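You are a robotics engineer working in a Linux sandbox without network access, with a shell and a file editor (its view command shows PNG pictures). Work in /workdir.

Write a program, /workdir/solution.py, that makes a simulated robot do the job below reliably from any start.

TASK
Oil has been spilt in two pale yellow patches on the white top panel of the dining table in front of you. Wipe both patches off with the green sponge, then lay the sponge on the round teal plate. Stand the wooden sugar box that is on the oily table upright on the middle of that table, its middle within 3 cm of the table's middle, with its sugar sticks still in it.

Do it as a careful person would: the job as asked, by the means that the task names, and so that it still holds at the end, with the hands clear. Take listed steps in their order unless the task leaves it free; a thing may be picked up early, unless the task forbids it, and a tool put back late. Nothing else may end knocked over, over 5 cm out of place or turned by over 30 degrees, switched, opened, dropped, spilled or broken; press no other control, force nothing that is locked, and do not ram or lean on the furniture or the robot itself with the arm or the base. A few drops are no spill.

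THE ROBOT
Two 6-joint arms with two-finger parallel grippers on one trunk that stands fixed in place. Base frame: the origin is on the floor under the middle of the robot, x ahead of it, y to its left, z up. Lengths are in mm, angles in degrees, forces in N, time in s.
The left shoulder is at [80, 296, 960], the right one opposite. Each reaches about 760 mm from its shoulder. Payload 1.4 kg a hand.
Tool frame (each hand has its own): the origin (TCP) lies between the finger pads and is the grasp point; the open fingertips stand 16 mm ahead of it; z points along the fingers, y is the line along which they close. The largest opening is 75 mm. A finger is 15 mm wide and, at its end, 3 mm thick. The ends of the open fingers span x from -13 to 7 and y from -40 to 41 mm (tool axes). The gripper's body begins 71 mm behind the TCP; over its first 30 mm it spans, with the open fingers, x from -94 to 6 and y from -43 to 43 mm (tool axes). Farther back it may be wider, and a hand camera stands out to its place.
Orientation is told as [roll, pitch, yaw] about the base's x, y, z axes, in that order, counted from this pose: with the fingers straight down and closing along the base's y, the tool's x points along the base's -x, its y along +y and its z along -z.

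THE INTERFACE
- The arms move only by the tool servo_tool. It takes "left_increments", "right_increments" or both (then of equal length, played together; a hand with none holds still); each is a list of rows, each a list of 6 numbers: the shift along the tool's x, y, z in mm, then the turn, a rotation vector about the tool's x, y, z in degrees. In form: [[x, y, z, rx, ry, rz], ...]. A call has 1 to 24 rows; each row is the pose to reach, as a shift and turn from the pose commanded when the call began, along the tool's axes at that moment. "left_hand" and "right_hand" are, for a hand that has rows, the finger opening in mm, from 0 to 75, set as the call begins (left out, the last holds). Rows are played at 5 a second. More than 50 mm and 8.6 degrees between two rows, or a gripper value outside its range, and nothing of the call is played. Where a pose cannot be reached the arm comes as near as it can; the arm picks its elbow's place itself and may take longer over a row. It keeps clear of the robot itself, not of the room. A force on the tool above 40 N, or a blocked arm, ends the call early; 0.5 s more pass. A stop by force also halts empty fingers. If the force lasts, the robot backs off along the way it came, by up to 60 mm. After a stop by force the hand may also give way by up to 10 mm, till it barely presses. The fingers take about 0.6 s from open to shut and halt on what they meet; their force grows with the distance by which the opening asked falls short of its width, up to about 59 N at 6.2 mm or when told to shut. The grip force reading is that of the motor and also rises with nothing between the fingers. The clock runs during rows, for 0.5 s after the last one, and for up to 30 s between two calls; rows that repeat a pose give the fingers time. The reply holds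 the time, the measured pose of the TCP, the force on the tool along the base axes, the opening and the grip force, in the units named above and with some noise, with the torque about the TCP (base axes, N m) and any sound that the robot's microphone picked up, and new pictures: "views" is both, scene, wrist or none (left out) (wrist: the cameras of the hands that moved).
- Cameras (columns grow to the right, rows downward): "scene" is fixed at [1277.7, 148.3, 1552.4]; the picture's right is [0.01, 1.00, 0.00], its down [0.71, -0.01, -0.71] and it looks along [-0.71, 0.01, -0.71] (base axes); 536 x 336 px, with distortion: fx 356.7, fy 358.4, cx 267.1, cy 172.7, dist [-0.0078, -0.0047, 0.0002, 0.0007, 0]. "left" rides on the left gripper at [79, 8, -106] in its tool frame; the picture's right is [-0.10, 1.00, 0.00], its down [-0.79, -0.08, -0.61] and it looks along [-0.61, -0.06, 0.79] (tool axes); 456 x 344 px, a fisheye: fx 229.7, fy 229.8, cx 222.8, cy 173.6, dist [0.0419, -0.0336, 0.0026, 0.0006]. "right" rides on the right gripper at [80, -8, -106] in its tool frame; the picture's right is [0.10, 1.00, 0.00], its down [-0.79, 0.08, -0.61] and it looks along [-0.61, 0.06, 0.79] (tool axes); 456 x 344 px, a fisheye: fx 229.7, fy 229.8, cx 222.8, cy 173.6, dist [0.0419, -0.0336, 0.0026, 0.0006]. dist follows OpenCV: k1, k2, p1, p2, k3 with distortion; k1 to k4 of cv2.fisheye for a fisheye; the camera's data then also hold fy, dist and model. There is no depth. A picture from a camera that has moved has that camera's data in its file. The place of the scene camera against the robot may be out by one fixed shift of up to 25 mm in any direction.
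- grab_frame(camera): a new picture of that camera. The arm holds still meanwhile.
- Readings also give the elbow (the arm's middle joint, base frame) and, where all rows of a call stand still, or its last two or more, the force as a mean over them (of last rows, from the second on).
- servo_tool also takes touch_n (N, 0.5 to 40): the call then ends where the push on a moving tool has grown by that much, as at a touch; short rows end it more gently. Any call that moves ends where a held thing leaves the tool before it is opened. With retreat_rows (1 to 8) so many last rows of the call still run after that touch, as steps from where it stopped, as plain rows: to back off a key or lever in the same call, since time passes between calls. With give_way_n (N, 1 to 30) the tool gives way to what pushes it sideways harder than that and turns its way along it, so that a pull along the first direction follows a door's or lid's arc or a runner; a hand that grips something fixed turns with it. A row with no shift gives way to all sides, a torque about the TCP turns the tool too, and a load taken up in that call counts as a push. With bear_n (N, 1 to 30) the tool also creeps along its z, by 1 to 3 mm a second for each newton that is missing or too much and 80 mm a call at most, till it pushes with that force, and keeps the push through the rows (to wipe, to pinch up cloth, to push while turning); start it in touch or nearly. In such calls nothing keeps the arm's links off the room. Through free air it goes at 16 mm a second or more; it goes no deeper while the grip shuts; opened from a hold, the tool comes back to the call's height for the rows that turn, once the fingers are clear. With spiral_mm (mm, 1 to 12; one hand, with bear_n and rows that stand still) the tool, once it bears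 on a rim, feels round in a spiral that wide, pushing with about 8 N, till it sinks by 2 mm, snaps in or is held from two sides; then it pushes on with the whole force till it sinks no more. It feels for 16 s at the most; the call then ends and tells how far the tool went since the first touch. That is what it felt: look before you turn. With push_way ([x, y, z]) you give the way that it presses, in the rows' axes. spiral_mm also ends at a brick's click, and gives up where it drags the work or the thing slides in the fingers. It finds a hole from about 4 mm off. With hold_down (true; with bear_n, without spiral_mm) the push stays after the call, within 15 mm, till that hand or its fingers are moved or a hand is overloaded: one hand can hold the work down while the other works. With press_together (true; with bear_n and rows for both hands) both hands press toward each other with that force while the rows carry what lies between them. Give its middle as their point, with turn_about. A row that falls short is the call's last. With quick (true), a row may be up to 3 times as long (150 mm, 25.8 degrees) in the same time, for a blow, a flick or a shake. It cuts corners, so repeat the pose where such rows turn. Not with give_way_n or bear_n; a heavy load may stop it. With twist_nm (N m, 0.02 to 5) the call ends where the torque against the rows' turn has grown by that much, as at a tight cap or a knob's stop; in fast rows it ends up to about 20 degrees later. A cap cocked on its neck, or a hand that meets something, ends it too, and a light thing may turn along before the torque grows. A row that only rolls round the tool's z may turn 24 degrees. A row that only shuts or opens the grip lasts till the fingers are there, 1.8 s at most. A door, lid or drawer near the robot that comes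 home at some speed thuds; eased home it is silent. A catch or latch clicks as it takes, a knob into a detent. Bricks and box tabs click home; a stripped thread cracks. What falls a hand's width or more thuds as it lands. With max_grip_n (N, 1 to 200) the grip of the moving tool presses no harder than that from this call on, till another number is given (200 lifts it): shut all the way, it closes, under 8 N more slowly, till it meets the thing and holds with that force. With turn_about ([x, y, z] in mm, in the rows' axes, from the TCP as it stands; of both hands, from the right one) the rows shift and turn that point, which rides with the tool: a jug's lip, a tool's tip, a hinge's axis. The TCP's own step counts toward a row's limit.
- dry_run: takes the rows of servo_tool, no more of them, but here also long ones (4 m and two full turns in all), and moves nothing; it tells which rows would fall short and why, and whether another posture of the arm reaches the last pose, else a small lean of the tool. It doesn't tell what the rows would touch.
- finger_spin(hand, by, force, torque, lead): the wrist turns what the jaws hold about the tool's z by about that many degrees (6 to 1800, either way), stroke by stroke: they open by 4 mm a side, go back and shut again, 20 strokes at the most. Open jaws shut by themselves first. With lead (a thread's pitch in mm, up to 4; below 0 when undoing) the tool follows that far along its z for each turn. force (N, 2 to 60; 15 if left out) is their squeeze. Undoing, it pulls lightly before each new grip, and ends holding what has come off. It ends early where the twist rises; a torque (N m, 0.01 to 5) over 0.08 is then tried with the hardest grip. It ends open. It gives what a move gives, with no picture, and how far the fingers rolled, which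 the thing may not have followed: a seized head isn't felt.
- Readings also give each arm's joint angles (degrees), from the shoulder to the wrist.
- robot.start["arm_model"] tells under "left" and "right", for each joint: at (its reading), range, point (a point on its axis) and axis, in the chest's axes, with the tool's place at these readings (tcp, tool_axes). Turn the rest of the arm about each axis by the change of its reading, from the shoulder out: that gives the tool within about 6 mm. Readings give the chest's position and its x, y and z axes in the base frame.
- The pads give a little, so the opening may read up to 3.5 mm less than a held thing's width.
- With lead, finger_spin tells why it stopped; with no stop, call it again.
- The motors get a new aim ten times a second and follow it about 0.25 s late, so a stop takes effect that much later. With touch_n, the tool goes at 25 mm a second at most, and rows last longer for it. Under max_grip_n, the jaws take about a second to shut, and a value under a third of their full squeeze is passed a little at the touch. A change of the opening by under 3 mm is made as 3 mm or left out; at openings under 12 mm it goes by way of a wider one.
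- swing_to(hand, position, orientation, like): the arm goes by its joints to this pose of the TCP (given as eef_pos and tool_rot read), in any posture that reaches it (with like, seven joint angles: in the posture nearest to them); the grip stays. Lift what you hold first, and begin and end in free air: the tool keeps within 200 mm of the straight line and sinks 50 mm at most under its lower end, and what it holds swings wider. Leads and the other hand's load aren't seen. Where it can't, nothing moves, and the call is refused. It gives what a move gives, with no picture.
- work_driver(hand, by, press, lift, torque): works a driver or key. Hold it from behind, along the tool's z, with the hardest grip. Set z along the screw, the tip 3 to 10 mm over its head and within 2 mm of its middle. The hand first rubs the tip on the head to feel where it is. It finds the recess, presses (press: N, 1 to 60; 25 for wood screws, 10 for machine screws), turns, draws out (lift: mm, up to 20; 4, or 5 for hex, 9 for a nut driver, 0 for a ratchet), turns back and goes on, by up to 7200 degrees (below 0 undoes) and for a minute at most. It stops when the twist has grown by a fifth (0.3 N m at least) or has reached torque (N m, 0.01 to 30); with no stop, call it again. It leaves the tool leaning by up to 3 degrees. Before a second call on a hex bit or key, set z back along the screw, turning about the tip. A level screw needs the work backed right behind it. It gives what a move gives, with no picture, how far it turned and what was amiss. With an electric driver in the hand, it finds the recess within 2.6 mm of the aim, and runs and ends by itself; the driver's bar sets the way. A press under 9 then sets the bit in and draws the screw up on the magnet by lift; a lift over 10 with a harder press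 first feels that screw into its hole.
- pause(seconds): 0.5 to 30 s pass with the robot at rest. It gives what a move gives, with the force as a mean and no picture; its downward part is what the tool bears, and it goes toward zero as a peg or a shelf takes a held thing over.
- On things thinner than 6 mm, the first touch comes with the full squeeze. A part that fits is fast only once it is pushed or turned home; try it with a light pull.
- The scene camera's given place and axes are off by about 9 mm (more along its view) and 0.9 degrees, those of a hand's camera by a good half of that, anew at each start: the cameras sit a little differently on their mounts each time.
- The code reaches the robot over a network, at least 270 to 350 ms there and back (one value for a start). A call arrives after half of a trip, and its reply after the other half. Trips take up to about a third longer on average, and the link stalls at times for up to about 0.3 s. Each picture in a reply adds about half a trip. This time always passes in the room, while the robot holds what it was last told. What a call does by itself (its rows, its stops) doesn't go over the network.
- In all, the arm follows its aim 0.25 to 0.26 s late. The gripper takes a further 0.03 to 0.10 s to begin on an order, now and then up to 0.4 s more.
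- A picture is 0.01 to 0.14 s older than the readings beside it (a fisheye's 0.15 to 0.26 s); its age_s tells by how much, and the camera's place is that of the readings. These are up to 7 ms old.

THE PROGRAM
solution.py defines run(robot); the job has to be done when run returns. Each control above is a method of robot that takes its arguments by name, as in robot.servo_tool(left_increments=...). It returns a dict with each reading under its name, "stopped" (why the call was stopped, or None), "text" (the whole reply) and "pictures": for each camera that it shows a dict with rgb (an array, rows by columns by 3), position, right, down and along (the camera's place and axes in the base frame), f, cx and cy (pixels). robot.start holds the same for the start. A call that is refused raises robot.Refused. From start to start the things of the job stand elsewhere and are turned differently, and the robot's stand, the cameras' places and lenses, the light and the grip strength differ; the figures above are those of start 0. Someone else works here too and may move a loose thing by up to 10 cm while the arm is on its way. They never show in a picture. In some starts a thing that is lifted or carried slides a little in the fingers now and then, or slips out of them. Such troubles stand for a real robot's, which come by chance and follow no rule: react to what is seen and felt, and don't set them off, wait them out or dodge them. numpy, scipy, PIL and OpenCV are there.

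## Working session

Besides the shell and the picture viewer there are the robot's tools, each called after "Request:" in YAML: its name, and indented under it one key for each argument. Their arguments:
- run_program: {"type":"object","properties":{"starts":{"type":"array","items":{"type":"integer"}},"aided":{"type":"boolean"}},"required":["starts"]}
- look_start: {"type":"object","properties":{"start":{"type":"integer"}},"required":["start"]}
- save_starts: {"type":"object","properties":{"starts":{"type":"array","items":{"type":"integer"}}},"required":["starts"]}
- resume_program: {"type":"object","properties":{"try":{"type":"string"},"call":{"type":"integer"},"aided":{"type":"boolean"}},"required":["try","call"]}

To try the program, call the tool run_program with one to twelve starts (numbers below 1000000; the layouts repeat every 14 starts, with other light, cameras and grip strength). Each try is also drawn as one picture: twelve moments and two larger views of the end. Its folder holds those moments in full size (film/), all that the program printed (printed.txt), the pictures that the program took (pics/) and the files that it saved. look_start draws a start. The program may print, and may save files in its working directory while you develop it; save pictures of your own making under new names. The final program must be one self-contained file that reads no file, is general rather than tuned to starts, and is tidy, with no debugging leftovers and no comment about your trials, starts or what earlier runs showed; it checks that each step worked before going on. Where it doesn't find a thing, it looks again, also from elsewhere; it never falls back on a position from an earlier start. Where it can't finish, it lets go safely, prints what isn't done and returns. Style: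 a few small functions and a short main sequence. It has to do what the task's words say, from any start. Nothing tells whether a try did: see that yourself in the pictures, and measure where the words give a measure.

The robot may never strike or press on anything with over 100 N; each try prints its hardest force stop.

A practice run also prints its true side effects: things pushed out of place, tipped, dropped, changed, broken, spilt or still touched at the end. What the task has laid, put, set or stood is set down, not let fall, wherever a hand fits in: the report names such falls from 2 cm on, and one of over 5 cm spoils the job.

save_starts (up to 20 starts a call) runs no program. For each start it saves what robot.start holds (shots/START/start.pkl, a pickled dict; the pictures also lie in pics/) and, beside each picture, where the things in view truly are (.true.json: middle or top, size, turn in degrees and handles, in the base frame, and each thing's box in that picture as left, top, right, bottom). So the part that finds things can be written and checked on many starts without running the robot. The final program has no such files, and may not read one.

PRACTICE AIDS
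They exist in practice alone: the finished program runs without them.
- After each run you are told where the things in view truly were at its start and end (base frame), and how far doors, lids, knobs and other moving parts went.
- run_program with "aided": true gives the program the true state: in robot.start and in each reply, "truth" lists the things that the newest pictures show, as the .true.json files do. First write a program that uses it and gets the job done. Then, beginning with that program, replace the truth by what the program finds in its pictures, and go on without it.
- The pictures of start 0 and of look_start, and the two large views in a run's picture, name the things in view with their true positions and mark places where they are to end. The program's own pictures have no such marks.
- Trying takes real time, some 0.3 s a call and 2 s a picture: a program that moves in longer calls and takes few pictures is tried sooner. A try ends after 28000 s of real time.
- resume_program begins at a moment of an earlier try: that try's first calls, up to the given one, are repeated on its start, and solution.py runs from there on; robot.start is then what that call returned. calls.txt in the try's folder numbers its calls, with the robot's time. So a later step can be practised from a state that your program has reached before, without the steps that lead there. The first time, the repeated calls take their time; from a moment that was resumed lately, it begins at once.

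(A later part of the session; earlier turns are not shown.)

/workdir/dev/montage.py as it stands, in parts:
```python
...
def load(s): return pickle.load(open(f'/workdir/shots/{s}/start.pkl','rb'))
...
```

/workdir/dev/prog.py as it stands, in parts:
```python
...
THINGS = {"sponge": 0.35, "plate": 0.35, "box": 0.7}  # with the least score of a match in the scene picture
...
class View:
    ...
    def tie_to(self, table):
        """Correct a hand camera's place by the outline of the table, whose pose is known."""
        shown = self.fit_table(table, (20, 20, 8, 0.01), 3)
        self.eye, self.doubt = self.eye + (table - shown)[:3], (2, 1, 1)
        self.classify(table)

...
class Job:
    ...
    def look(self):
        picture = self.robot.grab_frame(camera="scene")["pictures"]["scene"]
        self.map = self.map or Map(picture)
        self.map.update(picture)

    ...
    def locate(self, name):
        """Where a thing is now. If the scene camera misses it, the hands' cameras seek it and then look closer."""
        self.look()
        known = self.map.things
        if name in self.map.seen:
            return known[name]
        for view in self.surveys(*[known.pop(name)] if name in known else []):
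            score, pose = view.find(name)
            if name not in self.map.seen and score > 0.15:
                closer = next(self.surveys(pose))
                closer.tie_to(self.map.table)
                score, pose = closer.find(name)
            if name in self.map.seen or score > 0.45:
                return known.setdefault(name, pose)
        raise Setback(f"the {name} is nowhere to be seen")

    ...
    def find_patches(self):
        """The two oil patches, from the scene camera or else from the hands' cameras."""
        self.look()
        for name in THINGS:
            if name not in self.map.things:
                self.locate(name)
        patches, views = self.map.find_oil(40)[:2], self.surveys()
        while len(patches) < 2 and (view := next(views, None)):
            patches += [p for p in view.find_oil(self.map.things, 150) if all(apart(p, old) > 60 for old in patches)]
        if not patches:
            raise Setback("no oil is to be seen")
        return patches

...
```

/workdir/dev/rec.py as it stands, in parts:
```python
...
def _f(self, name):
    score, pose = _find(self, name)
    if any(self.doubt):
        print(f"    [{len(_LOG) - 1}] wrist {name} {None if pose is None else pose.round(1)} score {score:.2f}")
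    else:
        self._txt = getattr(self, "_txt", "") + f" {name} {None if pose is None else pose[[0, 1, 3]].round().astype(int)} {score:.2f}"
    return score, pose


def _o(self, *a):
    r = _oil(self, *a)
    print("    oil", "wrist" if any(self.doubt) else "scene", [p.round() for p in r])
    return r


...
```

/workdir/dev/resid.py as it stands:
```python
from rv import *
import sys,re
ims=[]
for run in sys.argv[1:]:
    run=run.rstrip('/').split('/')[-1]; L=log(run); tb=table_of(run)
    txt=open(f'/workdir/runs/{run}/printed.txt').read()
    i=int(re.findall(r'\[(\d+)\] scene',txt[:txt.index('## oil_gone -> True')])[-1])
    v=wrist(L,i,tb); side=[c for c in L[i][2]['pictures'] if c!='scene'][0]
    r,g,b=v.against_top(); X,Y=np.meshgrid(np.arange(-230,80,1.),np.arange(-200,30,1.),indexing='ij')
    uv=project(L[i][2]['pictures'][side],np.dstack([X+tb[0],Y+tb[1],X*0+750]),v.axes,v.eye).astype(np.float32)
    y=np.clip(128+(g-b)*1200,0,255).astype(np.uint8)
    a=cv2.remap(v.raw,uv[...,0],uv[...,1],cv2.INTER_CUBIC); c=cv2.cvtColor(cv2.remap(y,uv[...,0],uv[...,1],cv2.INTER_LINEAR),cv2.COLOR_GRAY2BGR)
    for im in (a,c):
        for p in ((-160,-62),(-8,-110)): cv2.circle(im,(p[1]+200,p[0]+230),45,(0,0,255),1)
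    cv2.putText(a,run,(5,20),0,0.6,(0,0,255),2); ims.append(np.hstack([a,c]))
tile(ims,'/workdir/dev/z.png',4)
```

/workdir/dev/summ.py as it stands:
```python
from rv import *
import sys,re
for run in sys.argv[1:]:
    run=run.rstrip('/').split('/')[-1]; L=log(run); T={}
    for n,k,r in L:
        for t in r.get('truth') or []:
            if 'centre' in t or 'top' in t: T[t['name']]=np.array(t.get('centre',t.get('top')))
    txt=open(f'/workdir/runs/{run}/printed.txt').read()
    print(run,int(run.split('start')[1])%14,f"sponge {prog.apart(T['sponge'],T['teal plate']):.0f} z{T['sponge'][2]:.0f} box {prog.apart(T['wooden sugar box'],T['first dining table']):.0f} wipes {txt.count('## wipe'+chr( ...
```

```bash
cd /workdir; sed -i 's/self.eye, self.doubt = self.eye + (table - shown)\[:3\], (2, 1, 1)/self.eye, self.doubt = self.eye + (table - shown)[:3], (0, 0, 0)/' dev/prog.py; sed -i 's/    if any(self.doubt):/    if self.focal < 260:/; s/"wrist" if any(self.doubt) else/"wrist" if self.focal < 260 else/' dev/rec.py; cd dev; export OMP_NUM_THREADS=1 OPENBLAS_NUM_THREADS=1; python3 -c "
from geo import *
import os
print(sorted(round(load(int(s))['pictures']['scene']['f']) for s in os.listdir('../shots'))[::20], sorted(round(load(int(s))['pictures']['left']['f']) for s in os.listdir('../shots'))[::40])"; python3 t_room.py | cut -c1-190
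```

```text
[270, 312, 344, 408, 423, 443, 452, 452, 452] [230, 230, 230, 230, 230]
15 L1 clip [0. 0. 0.] [-10. -19.   1.] sponge [-1  0] 0.96 plate [-1 -8] 0.80 box [-4  1] 0.86[[-10, -109], [-159, -61]] 2
26 L12 clip [0. 0. 0.] [-11. -11.   0.] sponge [0 0] 0.97 plate [-7 -3] 0.71 box [ 1 -1] 0.92[[-8, -110], [-159, -62]] 2
40 L12 clip [0.67 0.68 0.62] [21. 13. -0.] sponge [0 0] 0.96 plate NONE 0.78 box [ 2 -2] 0.93[[-10, -110], [-159, -61]] 2
52 L10 clip [0. 0. 0.] [-8.  6. -0.] sponge [0 1] 0.94 plate [ 8 -5] 0.91 box [2 1] 0.95[[-7, -109], [-159, -61]] 2
54 L12 clip [0. 0. 0.] [0. 0. 0.] sponge [3 0] 0.96 plate [-9 -2] 0.85 box [3 1] 0.93[[-7, -111], [-158, -62]] 2
151 L11 clip [0.81 0.84 0.77] [-5. -6. -0.] sponge [2 0] 0.92 plate [3 0] 0.89 box NONE 0.79[[21, 105], [-8, -109], [-160, -61], [-34, 206], [-139, 146]] 8
219 L9 clip [0. 0. 0.] [15. -5.  0.] sponge [-1  0] 0.96 plate [-6 -3] 0.58 box [ 1 -1] 0.95[[-10, -110], [-159, -62]] 2
224 L0 clip [0.25 0.5  0.5 ] [-16.  11.   1.] sponge [-2 -2] 0.97 plate NONE 0.64 box [ 0 -2] 0.95[[-161, -63], [-8, -110]] 2
226 L2 clip [0. 0. 0.] [ 19. -10.   0.] sponge [-2 -1] 0.96 plate [3 0] 0.66 box [ 0 -1] 0.96[[-11, -110], [-160, -62]] 2
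235 L11 clip [0. 0. 0.] [-4.  1. -1.] sponge [1 0] 0.95 plate [-13 -11] 0.55 box [1 1] 0.95[[-7, -108], [-159, -61]] 2
241 L3 clip [0. 0. 0.] [-14.   6.   0.] sponge [0 1] 0.95 plate [ 7 -2] 0.85 box [2 1] 0.96[[-7, -109], [-159, -61]] 2
254 L2 clip [0. 0. 0.] [-9. -1.  0.] sponge [0 2] 0.96 plate [0 1] 0.94 box NONE 0.58[[-159, -61], [-7, -109]] 2
259 L7 clip [0.06 0.27 0.24] [ 17. -11.   1.] sponge [1 1] 0.96 plate [-3  0] 0.94 box NONE 0.67[[-8, -109], [-159, -61], [177, 117], [155, 184]] 7
262 L10 clip [0. 0. 0.] [ 8. -1.  1.] sponge [ 2 -1] 0.95 plate [ 8 -7] 0.92 box [ 4 -2] 0.95[[-6, -112], [-157, -64]] 2
sponge 162 [0.  0.2] [1.  0.8] [3.2 2.4] [0.92 0.94 0.96]
plate 160 [ 0.2 -0.9] [3.2 1.9] [13.  10.7] [0.55 0.85 0.93]
box 159 [1.3 0.2] [1.6 1.8] [5.2 5.6] [0.79 0.92 0.95]
clipped [(40, [0.7, 0.7, 0.6]), (44, [0.4, 0.6, 0.6]), (151, [0.8, 0.8, 0.8]), (216, [0.0, 0.2, 0.4]), (218, [0.4, 0.6, 0.6]), (224, [0.2, 0.5, 0.5]), (265, [0.3, 0.4, 0.4]), (271, [0.7, 0.6
```

```bash
cd /workdir; python3 - <<'E'
p='dev/prog.py'; s=open(p).read()
s=s.replace('''        self.look()
        for name in THINGS:
            if name not in self.map.things:
                self.locate(name)
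        patches, views''','''        for name in THINGS:
            self.locate(name)
        self.look()
        patches, views''')
open(p,'w').write(s)
E
cat dev/prog.py dev/rec.py > solution.py; python3 -m pyflakes dev/prog.py 2>&1 | head -3
```

```text
python3.13: No module named pyflakes
```

Request:
run_program:
  starts: [254,259,328,330,151,224,40,321]
  aided: true

```text
start 254: the program ran to its end; ended at 350 s after 183 calls; force stops 0; side effects: none; picture: runs/041_start254/film.png
truly, at the start (base frame, mm): sponge middle [459.0, -67.0, 766.0]; teal plate middle [375.0, 323.0, 758.0], turned 72.0 degrees; wooden sugar box middle [712.0, 183.0, 777.0], turned 0.0 degrees; first dining table top [605.0, 90.0, 750.0], turned 0.0 degrees
truly, at the end (base frame, mm): sponge middle [368.0, 317.0, 772.0]; teal plate middle [375.0, 323.0, 758.0], turned 72.0 degrees; wooden sugar box middle [611.0, 85.0, 777.0], turned -2.0 degrees; first dining table top [605.0, 90.0, 750.0], turned 0.0 degrees
                                                                                                                                                                                                                                                                                                                                                                                                                                                                                                                                                                                                                                                                                                                                                                                                                                                                                                                                                                                                                                                                                                                                                                                                                                                                                                                                                                                       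                                                                                                                                                                                                                                                                                                                                                                                                                                                                                                                                                                                                                                                                                                                                                                                                                                                                                                                                                                                                                                                                                                                                                                                                         end

start 259: the program ran to its end; ended at 209 s after 117 calls; force stops 0; side effects: none; picture: runs/041_start259/film.png
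truly, at the start (base frame, mm): sponge middle [400.0, -150.0, 766.0]; teal plate middle [358.0, 162.0, 758.0], turned 86.0 degrees; wooden sugar box middle [659.0, 166.0, 777.0], turned 0.0 degrees; first dining table top [555.0, 40.0, 750.0], turned 0.0 degrees; sugar stick middle [659.0, 141.0, 759.0], turned 0.0 degrees; sugar stick middle [659.0, 166.0, 759.0], turned 0.0 degrees; sugar stick middle [659.0, 191.0, 759.0], turned 0.0 degrees
truly, at the end (base frame, mm): sponge middle [352.0, 160.0, 772.0]; teal plate middle [358.0, 162.0, 758.0], turned 86.0 degrees; wooden sugar box middle [554.0, 39.0, 777.0], turned 1.0 degrees; first dining table top [555.0, 40.0, 750.0], turned 0.0 degrees
                                                                                                                                                                                                                                                                                                                                                                                                                                                                                                                                                                                                                                                                                                                                                                                                                                                                                                                                                                                                                                                                                                                                                                                                                                                                                                                                                                                                                                                                                                                                                                                                                                                                                                                                                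                                                                                                                                                                                                                                                                                                                                                                                                                                                                                                                                                                                                                                                                                                                                                                                                                                                end

start 328: the program ran to its end; ended at 215 s after 119 calls; force stops 0; side effects: none; picture: runs/041_start328/film.png
truly, at the start (base frame, mm): sponge middle [400.0, -200.0, 766.0]; teal plate middle [313.0, 165.0, 758.0], turned 66.0 degrees; wooden sugar box middle [537.0, 142.0, 777.0], turned 0.0 degrees; first dining table top [555.0, -10.0, 750.0], turned 0.0 degrees; sugar stick middle [537.0, 117.0, 759.0], turned 0.0 degrees; sugar stick middle [537.0, 142.0, 759.0], turned 0.0 degrees; sugar stick middle [537.0, 167.0, 759.0], turned 0.0 degrees
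truly, at the end (base frame, mm): sponge middle [325.0, 151.0, 773.0]; teal plate middle [313.0, 165.0, 758.0], turned 66.0 degrees; wooden sugar box middle [559.0, -5.0, 777.0], turned -7.0 degrees; first dining table top [555.0, -10.0, 750.0], turned 0.0 degrees
                                                                                                                                                                                                                                                                                                                                                                                                                                                                                                                                                                                                                                                                                                                                                                                                                                                                                                                                                                                                                                                                                                                                                                                                                                                                                                                                                                                                                                                                                                                                                                                                                                                                                                                                                                                                                                                                                                                                                                                                                                                                                                                                                                                                                     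                                                                                                                                                                                                                                                                                                                                                                           end

start 330: the program ran to its end; ended at 357 s after 181 calls; force stops 0; side effects: none; picture: runs/041_start330/film.png
truly, at the start (base frame, mm): sponge middle [450.0, -100.0, 766.0]; teal plate middle [371.0, 236.0, 758.0], turned 155.0 degrees; wooden sugar box middle [661.0, 245.0, 777.0], turned 0.0 degrees; first dining table top [605.0, 90.0, 750.0], turned 0.0 degrees; sugar stick middle [661.0, 220.0, 759.0], turned 0.0 degrees; sugar stick middle [661.0, 245.0, 759.0], turned 0.0 degrees; sugar stick middle [661.0, 270.0, 759.0], turned 0.0 degrees
truly, at the end (base frame, mm): sponge middle [373.0, 241.0, 772.0]; teal plate middle [371.0, 236.0, 758.0], turned 155.0 degrees; wooden sugar box middle [605.0, 89.0, 777.0], turned -1.0 degrees; first dining table top [605.0, 90.0, 750.0], turned 0.0 degrees
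                                                                                                                                                                                                                                                                                                                                                                                                                                                                                                                                                                                                                                                                                                                                                                                                                                                                                                                                                                                                                                                                                                                                                                                                                                                                                                                                                                                                                                                                                                                                                                                                                                                                                                                                                                                                                                                                                                                                                                                                                                                                                                                                                                                                                                                                                                                                                                                                                                                                                                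                                                                                                end

start 151: the program ran to its end; ended at 263 s after 135 calls; force stops 0; side effects: none; picture: runs/041_start151/film.png
truly, at the start (base frame, mm): sponge middle [388.0, -77.0, 766.0]; teal plate middle [395.0, 261.0, 758.0], turned -14.0 degrees; wooden sugar box middle [674.0, 167.0, 777.0], turned 0.0 degrees; first dining table top [655.0, 40.0, 750.0], turned 0.0 degrees; sugar stick middle [674.0, 192.0, 759.0], turned 0.0 degrees; sugar stick middle [674.0, 167.0, 759.0], turned 0.0 degrees; sugar stick middle [674.0, 142.0, 759.0], turned 0.0 degrees
truly, at the end (base frame, mm): sponge middle [393.0, 248.0, 772.0]; teal plate middle [395.0, 261.0, 758.0], turned -14.0 degrees; wooden sugar box middle [665.0, 40.0, 777.0], turned 0.0 degrees; first dining table top [655.0, 40.0, 750.0], turned 0.0 degrees
                                                                                                                                                                                                                                                                                                                                                                                                                                                                                                                                                                                                                                                                                                                                                                                                                                                                                                                                                                                                                                                                                                                                                                                                                                                                                                                                                                                                                                                                                            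                                                                                                                                                                                                                                                                                                                                                                                                                                                                                                                                                                                                                                                                                                                                                                                                                                                                                                                                                                                                                                                                                                    end

start 224: the program ran to its end; ended at 263 s after 146 calls; force stops 0; side effects: none; picture: runs/041_start224/film.png
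truly, at the start (base frame, mm): sponge middle [334.0, -64.0, 766.0]; teal plate middle [377.0, 308.0, 758.0], turned 15.0 degrees; wooden sugar box middle [615.0, 223.0, 777.0], turned 0.0 degrees; first dining table top [605.0, 90.0, 750.0], turned 0.0 degrees; sugar stick middle [615.0, 198.0, 759.0], turned 0.0 degrees; sugar stick middle [615.0, 223.0, 759.0], turned 0.0 degrees; sugar stick middle [615.0, 248.0, 759.0], turned 0.0 degrees
truly, at the end (base frame, mm): sponge middle [368.0, 303.0, 772.0]; teal plate middle [377.0, 308.0, 758.0], turned 15.0 degrees; wooden sugar box middle [605.0, 97.0, 777.0], turned -1.0 degrees; first dining table top [605.0, 90.0, 750.0], turned 0.0 degrees
                                                                                                                                                                                                                                                                                                                                                                                                                                                                                                                                                                                                                                                                                                                                                                                                                                                                                                                                                                                                                                                                                                                                                                                                                                                                                                                                                                                                                                                                                                                                                                                                                                                                                                                                                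                                                                                                                                                                                                                                                                                                                                                                                                                                                                                                                                                                                                                                                                                                                                                                                                                                                end

start 40: the program ran to its end; ended at 208 s after 113 calls; force stops 0; side effects: none; picture: runs/041_start40/film.png
truly, at the start (base frame, mm): sponge middle [450.0, -150.0, 766.0]; teal plate middle [398.0, 176.0, 758.0], turned 92.0 degrees; wooden sugar box middle [640.0, 180.0, 777.0], turned 0.0 degrees; first dining table top [605.0, 40.0, 750.0], turned 0.0 degrees; sugar stick middle [640.0, 155.0, 759.0], turned 0.0 degrees; sugar stick middle [640.0, 180.0, 759.0], turned 0.0 degrees; sugar stick middle [640.0, 205.0, 759.0], turned 0.0 degrees
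truly, at the end (base frame, mm): sponge middle [393.0, 178.0, 772.0]; teal plate middle [398.0, 176.0, 758.0], turned 92.0 degrees; wooden sugar box middle [604.0, 50.0, 777.0], turned 1.0 degrees; first dining table top [605.0, 40.0, 750.0], turned 0.0 degrees
                                                                                                                                                                                                                                                                                                                                                                                                                                                                                                                                                                                                                                                                                                                                                                                                                                                                                                                                                                                                                                                                                                                                                                                                                                                                                                                                                                                                                                                                                                                                                                                                                                                                                                                                                                                                                                                                                                                                                                                                                                                                                                                                                                                                                       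                                                                                                                                                                                                                                                                                                                                                                         end

start 321: the program ran to its end; ended at 239 s after 135 calls; force stops 0; side effects: none; picture: runs/041_start321/film.png
truly, at the start (base frame, mm): sponge middle [450.0, -100.0, 766.0]; teal plate middle [372.0, 305.0, 758.0], turned -157.0 degrees; wooden sugar box middle [660.0, 293.0, 777.0], turned 0.0 degrees; first dining table top [605.0, 90.0, 750.0], turned 0.0 degrees; sugar stick middle [660.0, 268.0, 759.0], turned 0.0 degrees; sugar stick middle [660.0, 293.0, 759.0], turned 0.0 degrees; sugar stick middle [660.0, 318.0, 759.0], turned 0.0 degrees
truly, at the end (base frame, mm): sponge middle [374.0, 290.0, 772.0]; teal plate middle [372.0, 305.0, 758.0], turned -157.0 degrees; wooden sugar box middle [599.0, 99.0, 777.0], turned -4.0 degrees; first dining table top [605.0, 90.0, 750.0], turned 0.0 degrees
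                                                                                                                                                                                                                                                                                                                                                                                                                                                                                                                                                                                                                                                                                                                                                                                                                                                                                                                                                                                                                                                                                                                                                                                                                                                                                                                                                                                                                                                                                                                                                                                                                                                                                                                                                                                                                                                                                                                                                                                                                                                                                                                                                                                                                                                                                                                                                                                                                                                                                                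                                                                                                end
```

```bash
cd /workdir/dev; export OMP_NUM_THREADS=1 OPENBLAS_NUM_THREADS=1; R=$(ls ../runs | tail -1 | cut -c1-3); python3 summ.py ../runs/$R*; python3 jumps.py ../runs/$R* | grep -E "MOVED|box"; python3 resid.py ../runs/040* ../runs/$R*
```

```text
041_start151 11 sponge 13 z772 box 10 wipes 2 boxes 1 calls 136 WASHED 
041_start224 0 sponge 10 z772 box 7 wipes 2 boxes 1 calls 147 WASHED 
041_start254 2 sponge 9 z772 box 8 wipes 2 boxes 2 calls 184  
041_start259 7 sponge 6 z772 box 1 wipes 2 boxes 1 calls 118  
041_start321 13 sponge 15 z772 box 11 wipes 2 boxes 1 calls 136  
041_start328 6 sponge 18 z773 box 6 wipes 2 boxes 1 calls 120  
041_start330 8 sponge 5 z772 box 1 wipes 2 boxes 2 calls 182 WASHED 
041_start40 12 sponge 5 z772 box 10 wipes 2 boxes 1 calls 114 WASHED 
041_start328 105:slide ar box -8 z817 gap5.5
```

```bash
cd /workdir; ls; ls runs | tail -20; wc -l dev/prog.py; sed -n 1,380p dev/prog.py
```

```text
dev
pics
runs
shots
solution.py
start0
040_start324
040_start325
040_start326
040_start327
040_start328
040_start329
040_start330
040_start331
040_start332
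040_start333
040_start334
040_start335
041_start151
041_start224
041_start254
041_start259
041_start321
041_start328
041_start330
041_start40
734 dev/prog.py
"""Wipe the oil off the table, lay the sponge on the plate and stand the sugar box in the middle.

The scene camera gives a map of the table. Before each grip the hand's camera ties that arm's readings
to the map. Lengths are in mm, angles in degrees; a pose is (x, y, z of the thing's foot, yaw).
"""
from collections import namedtuple
from itertools import product

import cv2
import numpy as np
from scipy.spatial import ConvexHull
from scipy.spatial.transform import Rotation

UP = np.array([0.0, 0.0, 1.0])
TOP = 750.0             # height of the table
PLATE_WELL = 6.0        # height of the plate's floor over the table
LIFT = 13.0             # loads travel low, so that one that slips does not fall far
WIPE_FORCE = 3.0
YIELD = 6.0             # a leaning hand gives way forward when it presses down, so it aims this much short
HOVER = np.array([-20.0, 0.0, 68.0])  # from a grip to the last look before it

WRIST, CAMERA = (-43, 0, -240), (79, 0, -106)  # in the tool frame
OPEN_TIPS = np.array([[6.0, -39.0, 15.0], [6.0, 39.0, 15.0]])
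STRETCH = 516.0         # from shoulder to wrist
BEAM = 197.0            # a low hand camera has to stay ahead of the robot's shoulder beam
PITCHES = (5, 10, 15, 20, 25, 30, 34, 38)  # a hand that leans forward reaches farther

# The TCP's places along the thing with the hand's leans (the good ones, then makeshift ones), its place across
# and above the foot, the opening, the squeeze, the gap of a good grip, and how far the held thing sags.
# The box is taken by its left wall, with the inner finger above and beside the sugar sticks.
Hold = namedtuple("Hold", "ways across height opening force gap sag")
HOLDS = {
    "sponge": Hold([([-8], PITCHES), ([-24, 12], PITCHES)], 0, 24.5, 75, 10, (22, 56), 4),
    "box": Hold([([-10, -30, -50], PITCHES), ([-50], [41, 44])], 52.5, 43, 38, 200, (0.8, 10), 1),
}


class Setback(Exception):
    """Something did not go as planned; the step may be tried again."""


# ---------------------------------------------------------------- geometry

def turn(vector):
    return Rotation.from_rotvec(vector, degrees=True).as_matrix()


def tool_axes(roll, pitch, yaw):
    return Rotation.from_euler("xyz", [roll, pitch, yaw], degrees=True).as_matrix() @ np.diag([-1.0, 1.0, -1.0])


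def spot(pose, offset):
    """Base-frame place of points that are given in a thing's own axes."""
    return pose[:3] + np.asarray(offset, float) @ turn(UP * pose[3]).T


def apart(a, b):
    return np.linalg.norm(a[:2] - b[:2])


def prism(length, width, low, high, radius=0.0):
    """Corners of an upright block with rounded edges, about its middle."""
    angles = np.radians(np.arange(0, 91, 15 if radius > 20 else 45))
    arc = np.c_[length / 2 + radius * (np.cos(angles) - 1), width / 2 + radius * (np.sin(angles) - 1)]
    ring = np.unique(np.vstack([arc * (sx, sy) for sx in (-1, 1) for sy in (-1, 1)]).round(2), axis=0)
    return np.vstack([np.c_[ring, np.full(len(ring), z)] for z in (low, high)])


THINGS = {"sponge": 0.35, "plate": 0.35, "box": 0.7}  # with the least score of a match in the scene picture
SHAPES = {
    "table": prism(690, 680, -24, 0),
    "sponge": prism(90, 60, 1, 32, 7),
    "plate": np.vstack([prism(190, 190, 14, 16, 95), prism(170, 170, 0, 1, 85)]),
    "box": prism(170, 110, 0, 55),
}


def corners(name, pose):
    return spot(pose, SHAPES[name])


def gripper_parts(gap):
    """Convex parts of the gripper, a little oversize, in the tool frame."""
    sections = ((9, 18, 5), (-10, 18, 5), (9, -62, 30), (-75, -62, 30))
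    fingers = [np.array([[x, side * (gap / 2 + y), z] for x, z, thick in sections for y in (-2, thick)])
               for side in (-1, 1)]
    return fingers + [np.array([[x, y, z] for x in (-100, 9) for y in (-70, 70) for z in (-60, -200)])]


def beyond(points, body):
    """How far all the points lie beyond one side of a convex body, seen from above."""
    sides = ConvexHull(body[:, :2]).equations
    return (np.atleast_2d(points)[:, :2] @ sides[:, :2].T + sides[:, 2]).min(axis=0).max()


def miss_angle(rays, body):
    """By what angle rays from the origin miss a convex body; below 0 they hit it."""
    planes = ConvexHull(np.vstack([body, np.zeros(3)])).equations
    return (rays @ planes[np.abs(planes[:, 3]) < 1e-6, :3].T).max(axis=-1)


def robust_fit(errors, spread, widest):
    """Parameters (expected within spread of zero) that null most of the errors."""
    spread = np.array(spread, float)
    x, unit = np.zeros(len(spread)), np.eye(len(spread))
    for scale in np.geomspace(widest, 1.5, 14).tolist() + [1.5] * 3:
        e = errors(x * spread)
        slope = np.array([errors((x + 0.01 * d) * spread) - e for d in unit]) / 0.01
        weighted = slope / (1 + (e / scale) ** 2) ** 2 / (2 * scale) ** 2
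        x -= np.linalg.solve(weighted @ slope.T + unit, weighted @ e + x)
    return x * spread


# ---------------------------------------------------------------- seeing

def blobs(mask, least):
    """Connected parts of a mask with at least so many pixels, the largest first."""
    _, labels, stats, _ = cv2.connectedComponentsWithStats(mask.astype(np.uint8))
    areas = stats[1:, cv2.CC_STAT_AREA]
    return [labels == i + 1 for i in np.argsort(-areas) if areas[i] >= least]


def morph(mask, operation, size):
    kernel = cv2.getStructuringElement(cv2.MORPH_ELLIPSE, (size, size))
    return cv2.morphologyEx(mask.astype(np.uint8), operation, kernel) > 0


def filled(mask):
    """The convex hull of a mask."""
    hull = cv2.convexHull(cv2.findNonZero(mask.astype(np.uint8)))
    return cv2.fillConvexPoly(np.zeros(mask.shape, np.uint8), hull, 1) > 0


class View:
    """A picture with its camera's place, its pixels' rays and their colours against the white top."""

    def __init__(self, picture):
        self.rgb = cv2.GaussianBlur(picture["rgb"].astype(np.float32), (0, 0), 0.7)
        self.eye = np.array(picture["position"], float)
        self.axes = Rotation.from_matrix(np.transpose([picture[k] for k in ("right", "down", "along")])).as_matrix()
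        self.focal = picture["f"]
        self.lever = np.zeros(3)    # from the camera to the point about which it may be tilted
        self.doubt = (0, 0, 0)      # of its height and of its two tilts
        height, width = self.rgb.shape[:2]
        self.pixels = np.dstack(np.meshgrid(np.arange(width), np.arange(height))).astype(float)
        lens = np.array([[self.focal, 0, picture["cx"]], [0, picture["fy"], picture["cy"]], [0, 0, 1]])
        undistort = (cv2.fisheye if picture["model"] == "fisheye" else cv2).undistortPoints
        flat = undistort(self.pixels.reshape(-1, 1, 2), lens, np.array(picture["dist"], float))
        rays = np.dstack([flat.reshape(height, width, 2), np.ones((height, width))])
        self.rays = rays / np.linalg.norm(rays, axis=2, keepdims=True)
        self.hidden = self.rays[..., 2] < 0.47
        self.hidden[[0, -1]] = self.hidden[:, [0, -1]] = True

    def misfit(self, rays, body, tilt=(0, 0, 0)):
        """Pixels by which rays miss a body if the camera is tilted so."""
        local = ((body - self.eye - self.lever) @ turn(tilt) + self.lever) @ self.axes
        return miss_angle(rays, local) * self.focal + 0.5

    def covered_by(self, body, margin=0):
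        return self.misfit(self.rays, body) < margin + 0.5

    def on_plane(self, mask, z=TOP):
        """Where the rays of these pixels meet a level plane."""
        rays = self.rays[mask] @ self.axes.T
        return self.eye[:2] + rays[:, :2] * ((z - self.eye[2]) / np.minimum(rays[:, 2:], -0.01))

    def outline(self, mask, field):
        """Rays along the outer edge of a mask, as far as that runs inside a field of view."""
        contours = cv2.findContours(mask.astype(np.uint8), cv2.RETR_EXTERNAL, cv2.CHAIN_APPROX_NONE)[0]
        u, v = np.vstack([c[:, 0] for c in contours] + [np.zeros((0, 2), int)]).T
        return self.rays[v, u][morph(field, cv2.MORPH_ERODE, 5)[v, u]]

    def against_top(self):
        """Log colours with the top's shading and the camera's colour cast divided out."""
        colour = np.log(self.rgb + 10)
        u, v = (self.pixels / self.focal - 1).transpose(2, 0, 1)
        terms = np.dstack([np.ones_like(u), u, v, u * u, u * v, v * v])
        seen, basis = colour[self.top][::5], terms[self.top][::5]
        usual = np.median(seen[seen[:, 1] > np.median(seen[:, 1]) - 0.1], axis=0)
        rest = seen - usual
        for limit in (0.3, 0.2, 0.15, 0.12):
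            bare = (np.abs(rest[:, 1]) < limit) & (np.ptp(rest, axis=1) < limit / 3)
            b = basis[bare]
            shading = np.linalg.solve(b.T @ b + np.eye(6) * 3, b.T @ (seen[bare] - usual))
            rest = seen - usual - basis @ shading
        return (colour - usual - np.clip(terms @ shading, -0.5, 0.3)).transpose(2, 0, 1)

    def classify(self, table):
        """Sort the pixels by colour. A shadow takes on the tint of what casts it, so dark pixels need more."""
        self.table = corners("table", table)
        self.top = self.covered_by(self.table, -2) & ~self.hidden
        if self.top.sum() < 2000:
            raise Setback("the table is out of view")
        red, green, blue = self.against_top()
        warm, cool, dark = red - green, blue - green, np.clip(-green, 0, 1)
        clipped = self.rgb > 251
        self.washed_out = clipped[self.top].any(axis=1).mean() > 0.5
        self.masks = {
            "table": np.minimum(red, blue) > -0.5,
            "sponge": (warm < -0.15) & (cool < -0.11) & (cool < 0.4 * warm),
            "plate": (warm < -0.03 - 0.1 * dark) & (cool > warm / 3 - 0.02) & (cool < 0.02 - warm / 2) & (dark < 0.9),
            "box": (cool < -0.03) & (clipped[..., 0] | (warm > np.maximum(0.035 + 0.09 * dark, -cool / 3))),
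            "oil": (cool < -0.045 - 0.2 * dark) & (warm > cool / 2) & (warm < -cool / 3) & (dark < 0.4),
        }

    def guess_table(self):
        """Rough pose of the table: where a square of its size covers the most white."""
        dim = self.rgb.min(axis=2)
        white = dim > 0.7 * np.percentile(dim, 90)
        cells = np.arange(-100, 1400, 10), np.arange(-800, 800, 10)
        votes = np.histogram2d(*self.on_plane(np.ones_like(white)).T, cells, weights=white.ravel() - 0.5)[0]
        score = cv2.blur(np.sign(votes), (68, 69), borderType=cv2.BORDER_CONSTANT)
        i, j = np.unravel_index(score.argmax(), score.shape)
        return np.array([cells[0][i], cells[1][j], TOP, 0.0])

    def fit_table(self, guess, spread, tilt):
        """Pose of the table near a guess; the camera's height and axes are corrected so that its outline fits."""
        self.classify(guess)
        white = morph(self.masks["table"] & ~self.hidden, cv2.MORPH_OPEN, 5)
        parts = [part for part in blobs(white, 300) if (part & self.top).sum() > 300]
        edge = self.outline(sum(parts, white * 0), ~self.hidden)
        x = robust_fit(lambda x: self.misfit(edge, corners("table", guess + x[:4]), x[4:]), [*spread, *[tilt] * 3], 20)
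        pivot, self.lever, self.axes = self.eye + self.lever, turn(x[4:]) @ self.lever, turn(x[4:]) @ self.axes
        self.eye = pivot - self.lever - UP * x[2]
        return guess + x[:4] * (1, 1, 0, 1)

    def tie_to(self, table):
        """Correct a hand camera's place by the outline of the table, whose pose is known."""
        shown = self.fit_table(table, (20, 20, 8, 0.01), 3)
        self.eye, self.doubt = self.eye + (table - shown)[:3], (0, 0, 0)
        self.classify(table)

    def fit(self, name, part, start):
        """Score from 0 to 1 and pose of the thing whose shape best explains a blob."""
        def errors(x, rays=self.outline(part, self.top)):
            return self.misfit(rays, corners(name, start + x[:4]), (x[4], x[5], 0)) - x[6]

        x = robust_fit(errors, [60, 60, self.doubt[0], 30, *self.doubt[1:], 0.7], 15)
        shape = errors(x, self.rays) < 0.5
        shown = shape & self.top
        overlap = (shown & part).sum() / (shown | part).sum()
        share = shown.sum() / max(shape.sum(), 1)
        return overlap * min(1, 2 * share) * np.mean(1 / (1 + (errors(x) / 3) ** 2)), start + x[:4]

    def find(self, name):
        """Score and pose of the best match for a thing on the table. Its colour may show in several blobs."""
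        mask = morph(self.masks[name] & self.top, cv2.MORPH_OPEN, 2 if name == "box" else 3)
        parts = blobs(morph(mask, cv2.MORPH_CLOSE, 5), 40)[:3]
        fits = [(0.0, 0.0, None)]
        for part in parts + [sum(parts[:n]) for n in range(2, len(parts) + 1)]:
            whole = filled(part) & self.top
            if len(self.outline(whole, self.top)) >= 20:
                middle = np.median(self.on_plane(whole, TOP + SHAPES[name][:, 2].max() / 2), axis=0)
                for yaw in (0,) if name == "plate" else (0, 45, 90, -45):
                    score, pose = self.fit(name, whole, np.r_[middle, TOP, yaw])
                    fits.append((score * np.sqrt(part.sum()), score, pose))
        return max(fits, key=lambda fit: fit[0])[1:]

    def same_part(self, name, pose, old):
        """Whether all that shows of a thing at a pose would also fit its old pose."""
        shown = self.masks[name] & self.covered_by(corners(name, pose))
        return (shown & self.covered_by(corners(name, old), 2)).sum() > 0.95 * shown.sum()

    def find_oil(self, things, least):
        """Middles of the yellow spots of at least so many pixels, the largest first."""
        mask = self.masks["oil"] & self.top
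        for name, pose in things.items():
            mask &= ~self.covered_by(corners(name, pose), 4)
        return [self.on_plane(part).mean(axis=0) for part in blobs(morph(mask, cv2.MORPH_OPEN, 3), least)]

    def fingertip(self, point):
        """Direction of the dark fingertip that is expected at a point, if it stands out clearly; or None."""
        way, green, row = (point - self.eye) @ self.axes, self.rgb[..., 1], self.pixels[..., 1]
        near = self.rays @ way > np.cos(0.1) * np.linalg.norm(way)
        light = np.percentile(green[near], 80)
        finger = max(blobs(near & (green < 0.55 * light), 20), key=lambda part: row[part].max(), default=None)
        if finger is None:
            return None
        apex = finger & (row < row[finger].min() + 3)
        halo = morph(apex, cv2.MORPH_DILATE, 9) & ~morph(finger, cv2.MORPH_DILATE, 7)
        clear = 4 <= apex.sum() <= 21 and green[halo].min() > 0.7 * light
        return self.axes @ self.rays[apex].mean(axis=0) if clear else None

    def mount_error(self, place, axes):
        """How far a hand camera sits from its given place (tool frame), judged by the open fingertips; or None."""
        seen = [self.fingertip(place + axes @ tip) for tip in OPEN_TIPS]
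        if any(ray is None for ray in seen):
            return None
        across = [np.eye(3) - np.outer(ray, ray) / (ray @ ray) for ray in seen @ axes]
        eye = np.linalg.solve(sum(across), sum(a @ tip for a, tip in zip(across, OPEN_TIPS)))
        return eye - axes.T @ (self.eye - place)


class Map:
    """Where the table and the things on it are, as the scene camera sees them."""

    def __init__(self, picture):
        view = View(picture)
        self.table = view.fit_table(view.guess_table(), (100, 100, 15, 10), 0.6)
        self.camera, self.things, self.scores = (view.eye, view.axes), {}, dict.fromkeys(THINGS, 0.85)

    def update(self, picture):
        """Take in a new picture. A thing that shows less well than before keeps its pose unless it has plainly moved.

        In a washed-out picture pale things merge with the top, so only a very good match counts there.
        """
        self.view, self.seen = View(picture), set()
        self.view.eye, self.view.axes = self.camera
        self.view.classify(self.table)
        for name, least in THINGS.items():
            score, pose = self.view.find(name)
            old = self.things.get(name)
            if old is not None and 0.15 < score < self.scores[name] and self.view.same_part(name, pose, old):
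                self.seen.add(name)
            elif score > (0.8 if self.view.washed_out else least):
                self.seen.add(name)
                self.things[name], self.scores[name] = pose, min(score, 0.85)

    def find_oil(self, least):
        return [] if self.view.washed_out else self.view.find_oil(self.things, least)

    def in_the_way(self, name, poses, margin):
        """Height of the tallest other thing that one comes near on its way between these poses."""
        swept = np.vstack([corners(name, pose) for pose in poses])
        others = [corners(other, pose) for other, pose in self.things.items() if other != name]
        return max([0] + [np.ptp(b[:, 2]) for b in others if max(beyond(swept, b), beyond(b, swept)) < margin])


# ---------------------------------------------------------------- moving

class Arm:
    """One arm. Its places are those of the map: the readings less an offset."""

    def __init__(self, robot, side):
        self.robot, self.side = robot, side
        self.shoulder = np.array([80.0, 296.0 if side == "left" else -296.0, 960.0])
        self.offset, self.mounts = np.zeros(3), []
        self.load, self.opening, self.resting = None, 75, False
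        self.note(robot.start)
        self.view()

    def note(self, reply):
        self.reply = reply
        self.reading = np.array(reply[self.side + "_eef_pos"], float)
        self.axes = tool_axes(*reply[self.side + "_tool_rot"])
        self.gap = reply[self.side + "_finger_gap"]

    @property
    def place(self):
        return self.reading - self.offset

    def place_on(self, pose):
        """The TCP's place in the axes of a thing."""
        return (self.place - pose[:3]) @ turn(UP * pose[3])

    def view(self):
        """The hand camera's picture in the last reply."""
        view = View(self.reply["pictures"][self.side])
        mount = view.mount_error(self.reading, self.axes) if self.gap > 74 else None
        if mount is not None and np.linalg.norm(mount) < 20:
            self.mounts.append(mount)
        view.eye += self.axes @ np.median(self.mounts or [np.zeros(3)], axis=0) - self.offset
        view.lever, view.doubt = self.place - view.eye, (4, 2.5, 2.5)
        for part in gripper_parts(self.gap):
            view.hidden |= view.covered_by(part @ self.axes.T + self.place)
        return view

    def towards(self, point):
        """The pose on the table at a point that faces away from the shoulder."""
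        x, y = point[:2] + self.offset[:2] - self.shoulder[:2]
        return np.r_[point[:2], TOP, np.degrees(np.arctan2(y, x))]

    def aligned(self, pose):
        """The same pose of an oblong thing, told by the end that is farther from the shoulder."""
        heading = self.towards(pose)[3]
        return np.r_[pose[:3], heading + (pose[3] - heading + 90) % 180 - 90]

    def reaches(self, poses, grip, pitch, slack=10):
        for pose in poses:
            wrist, camera = spot(pose, grip) + self.offset + (WRIST, CAMERA) @ tool_axes(0, -pitch, pose[3]).T
```

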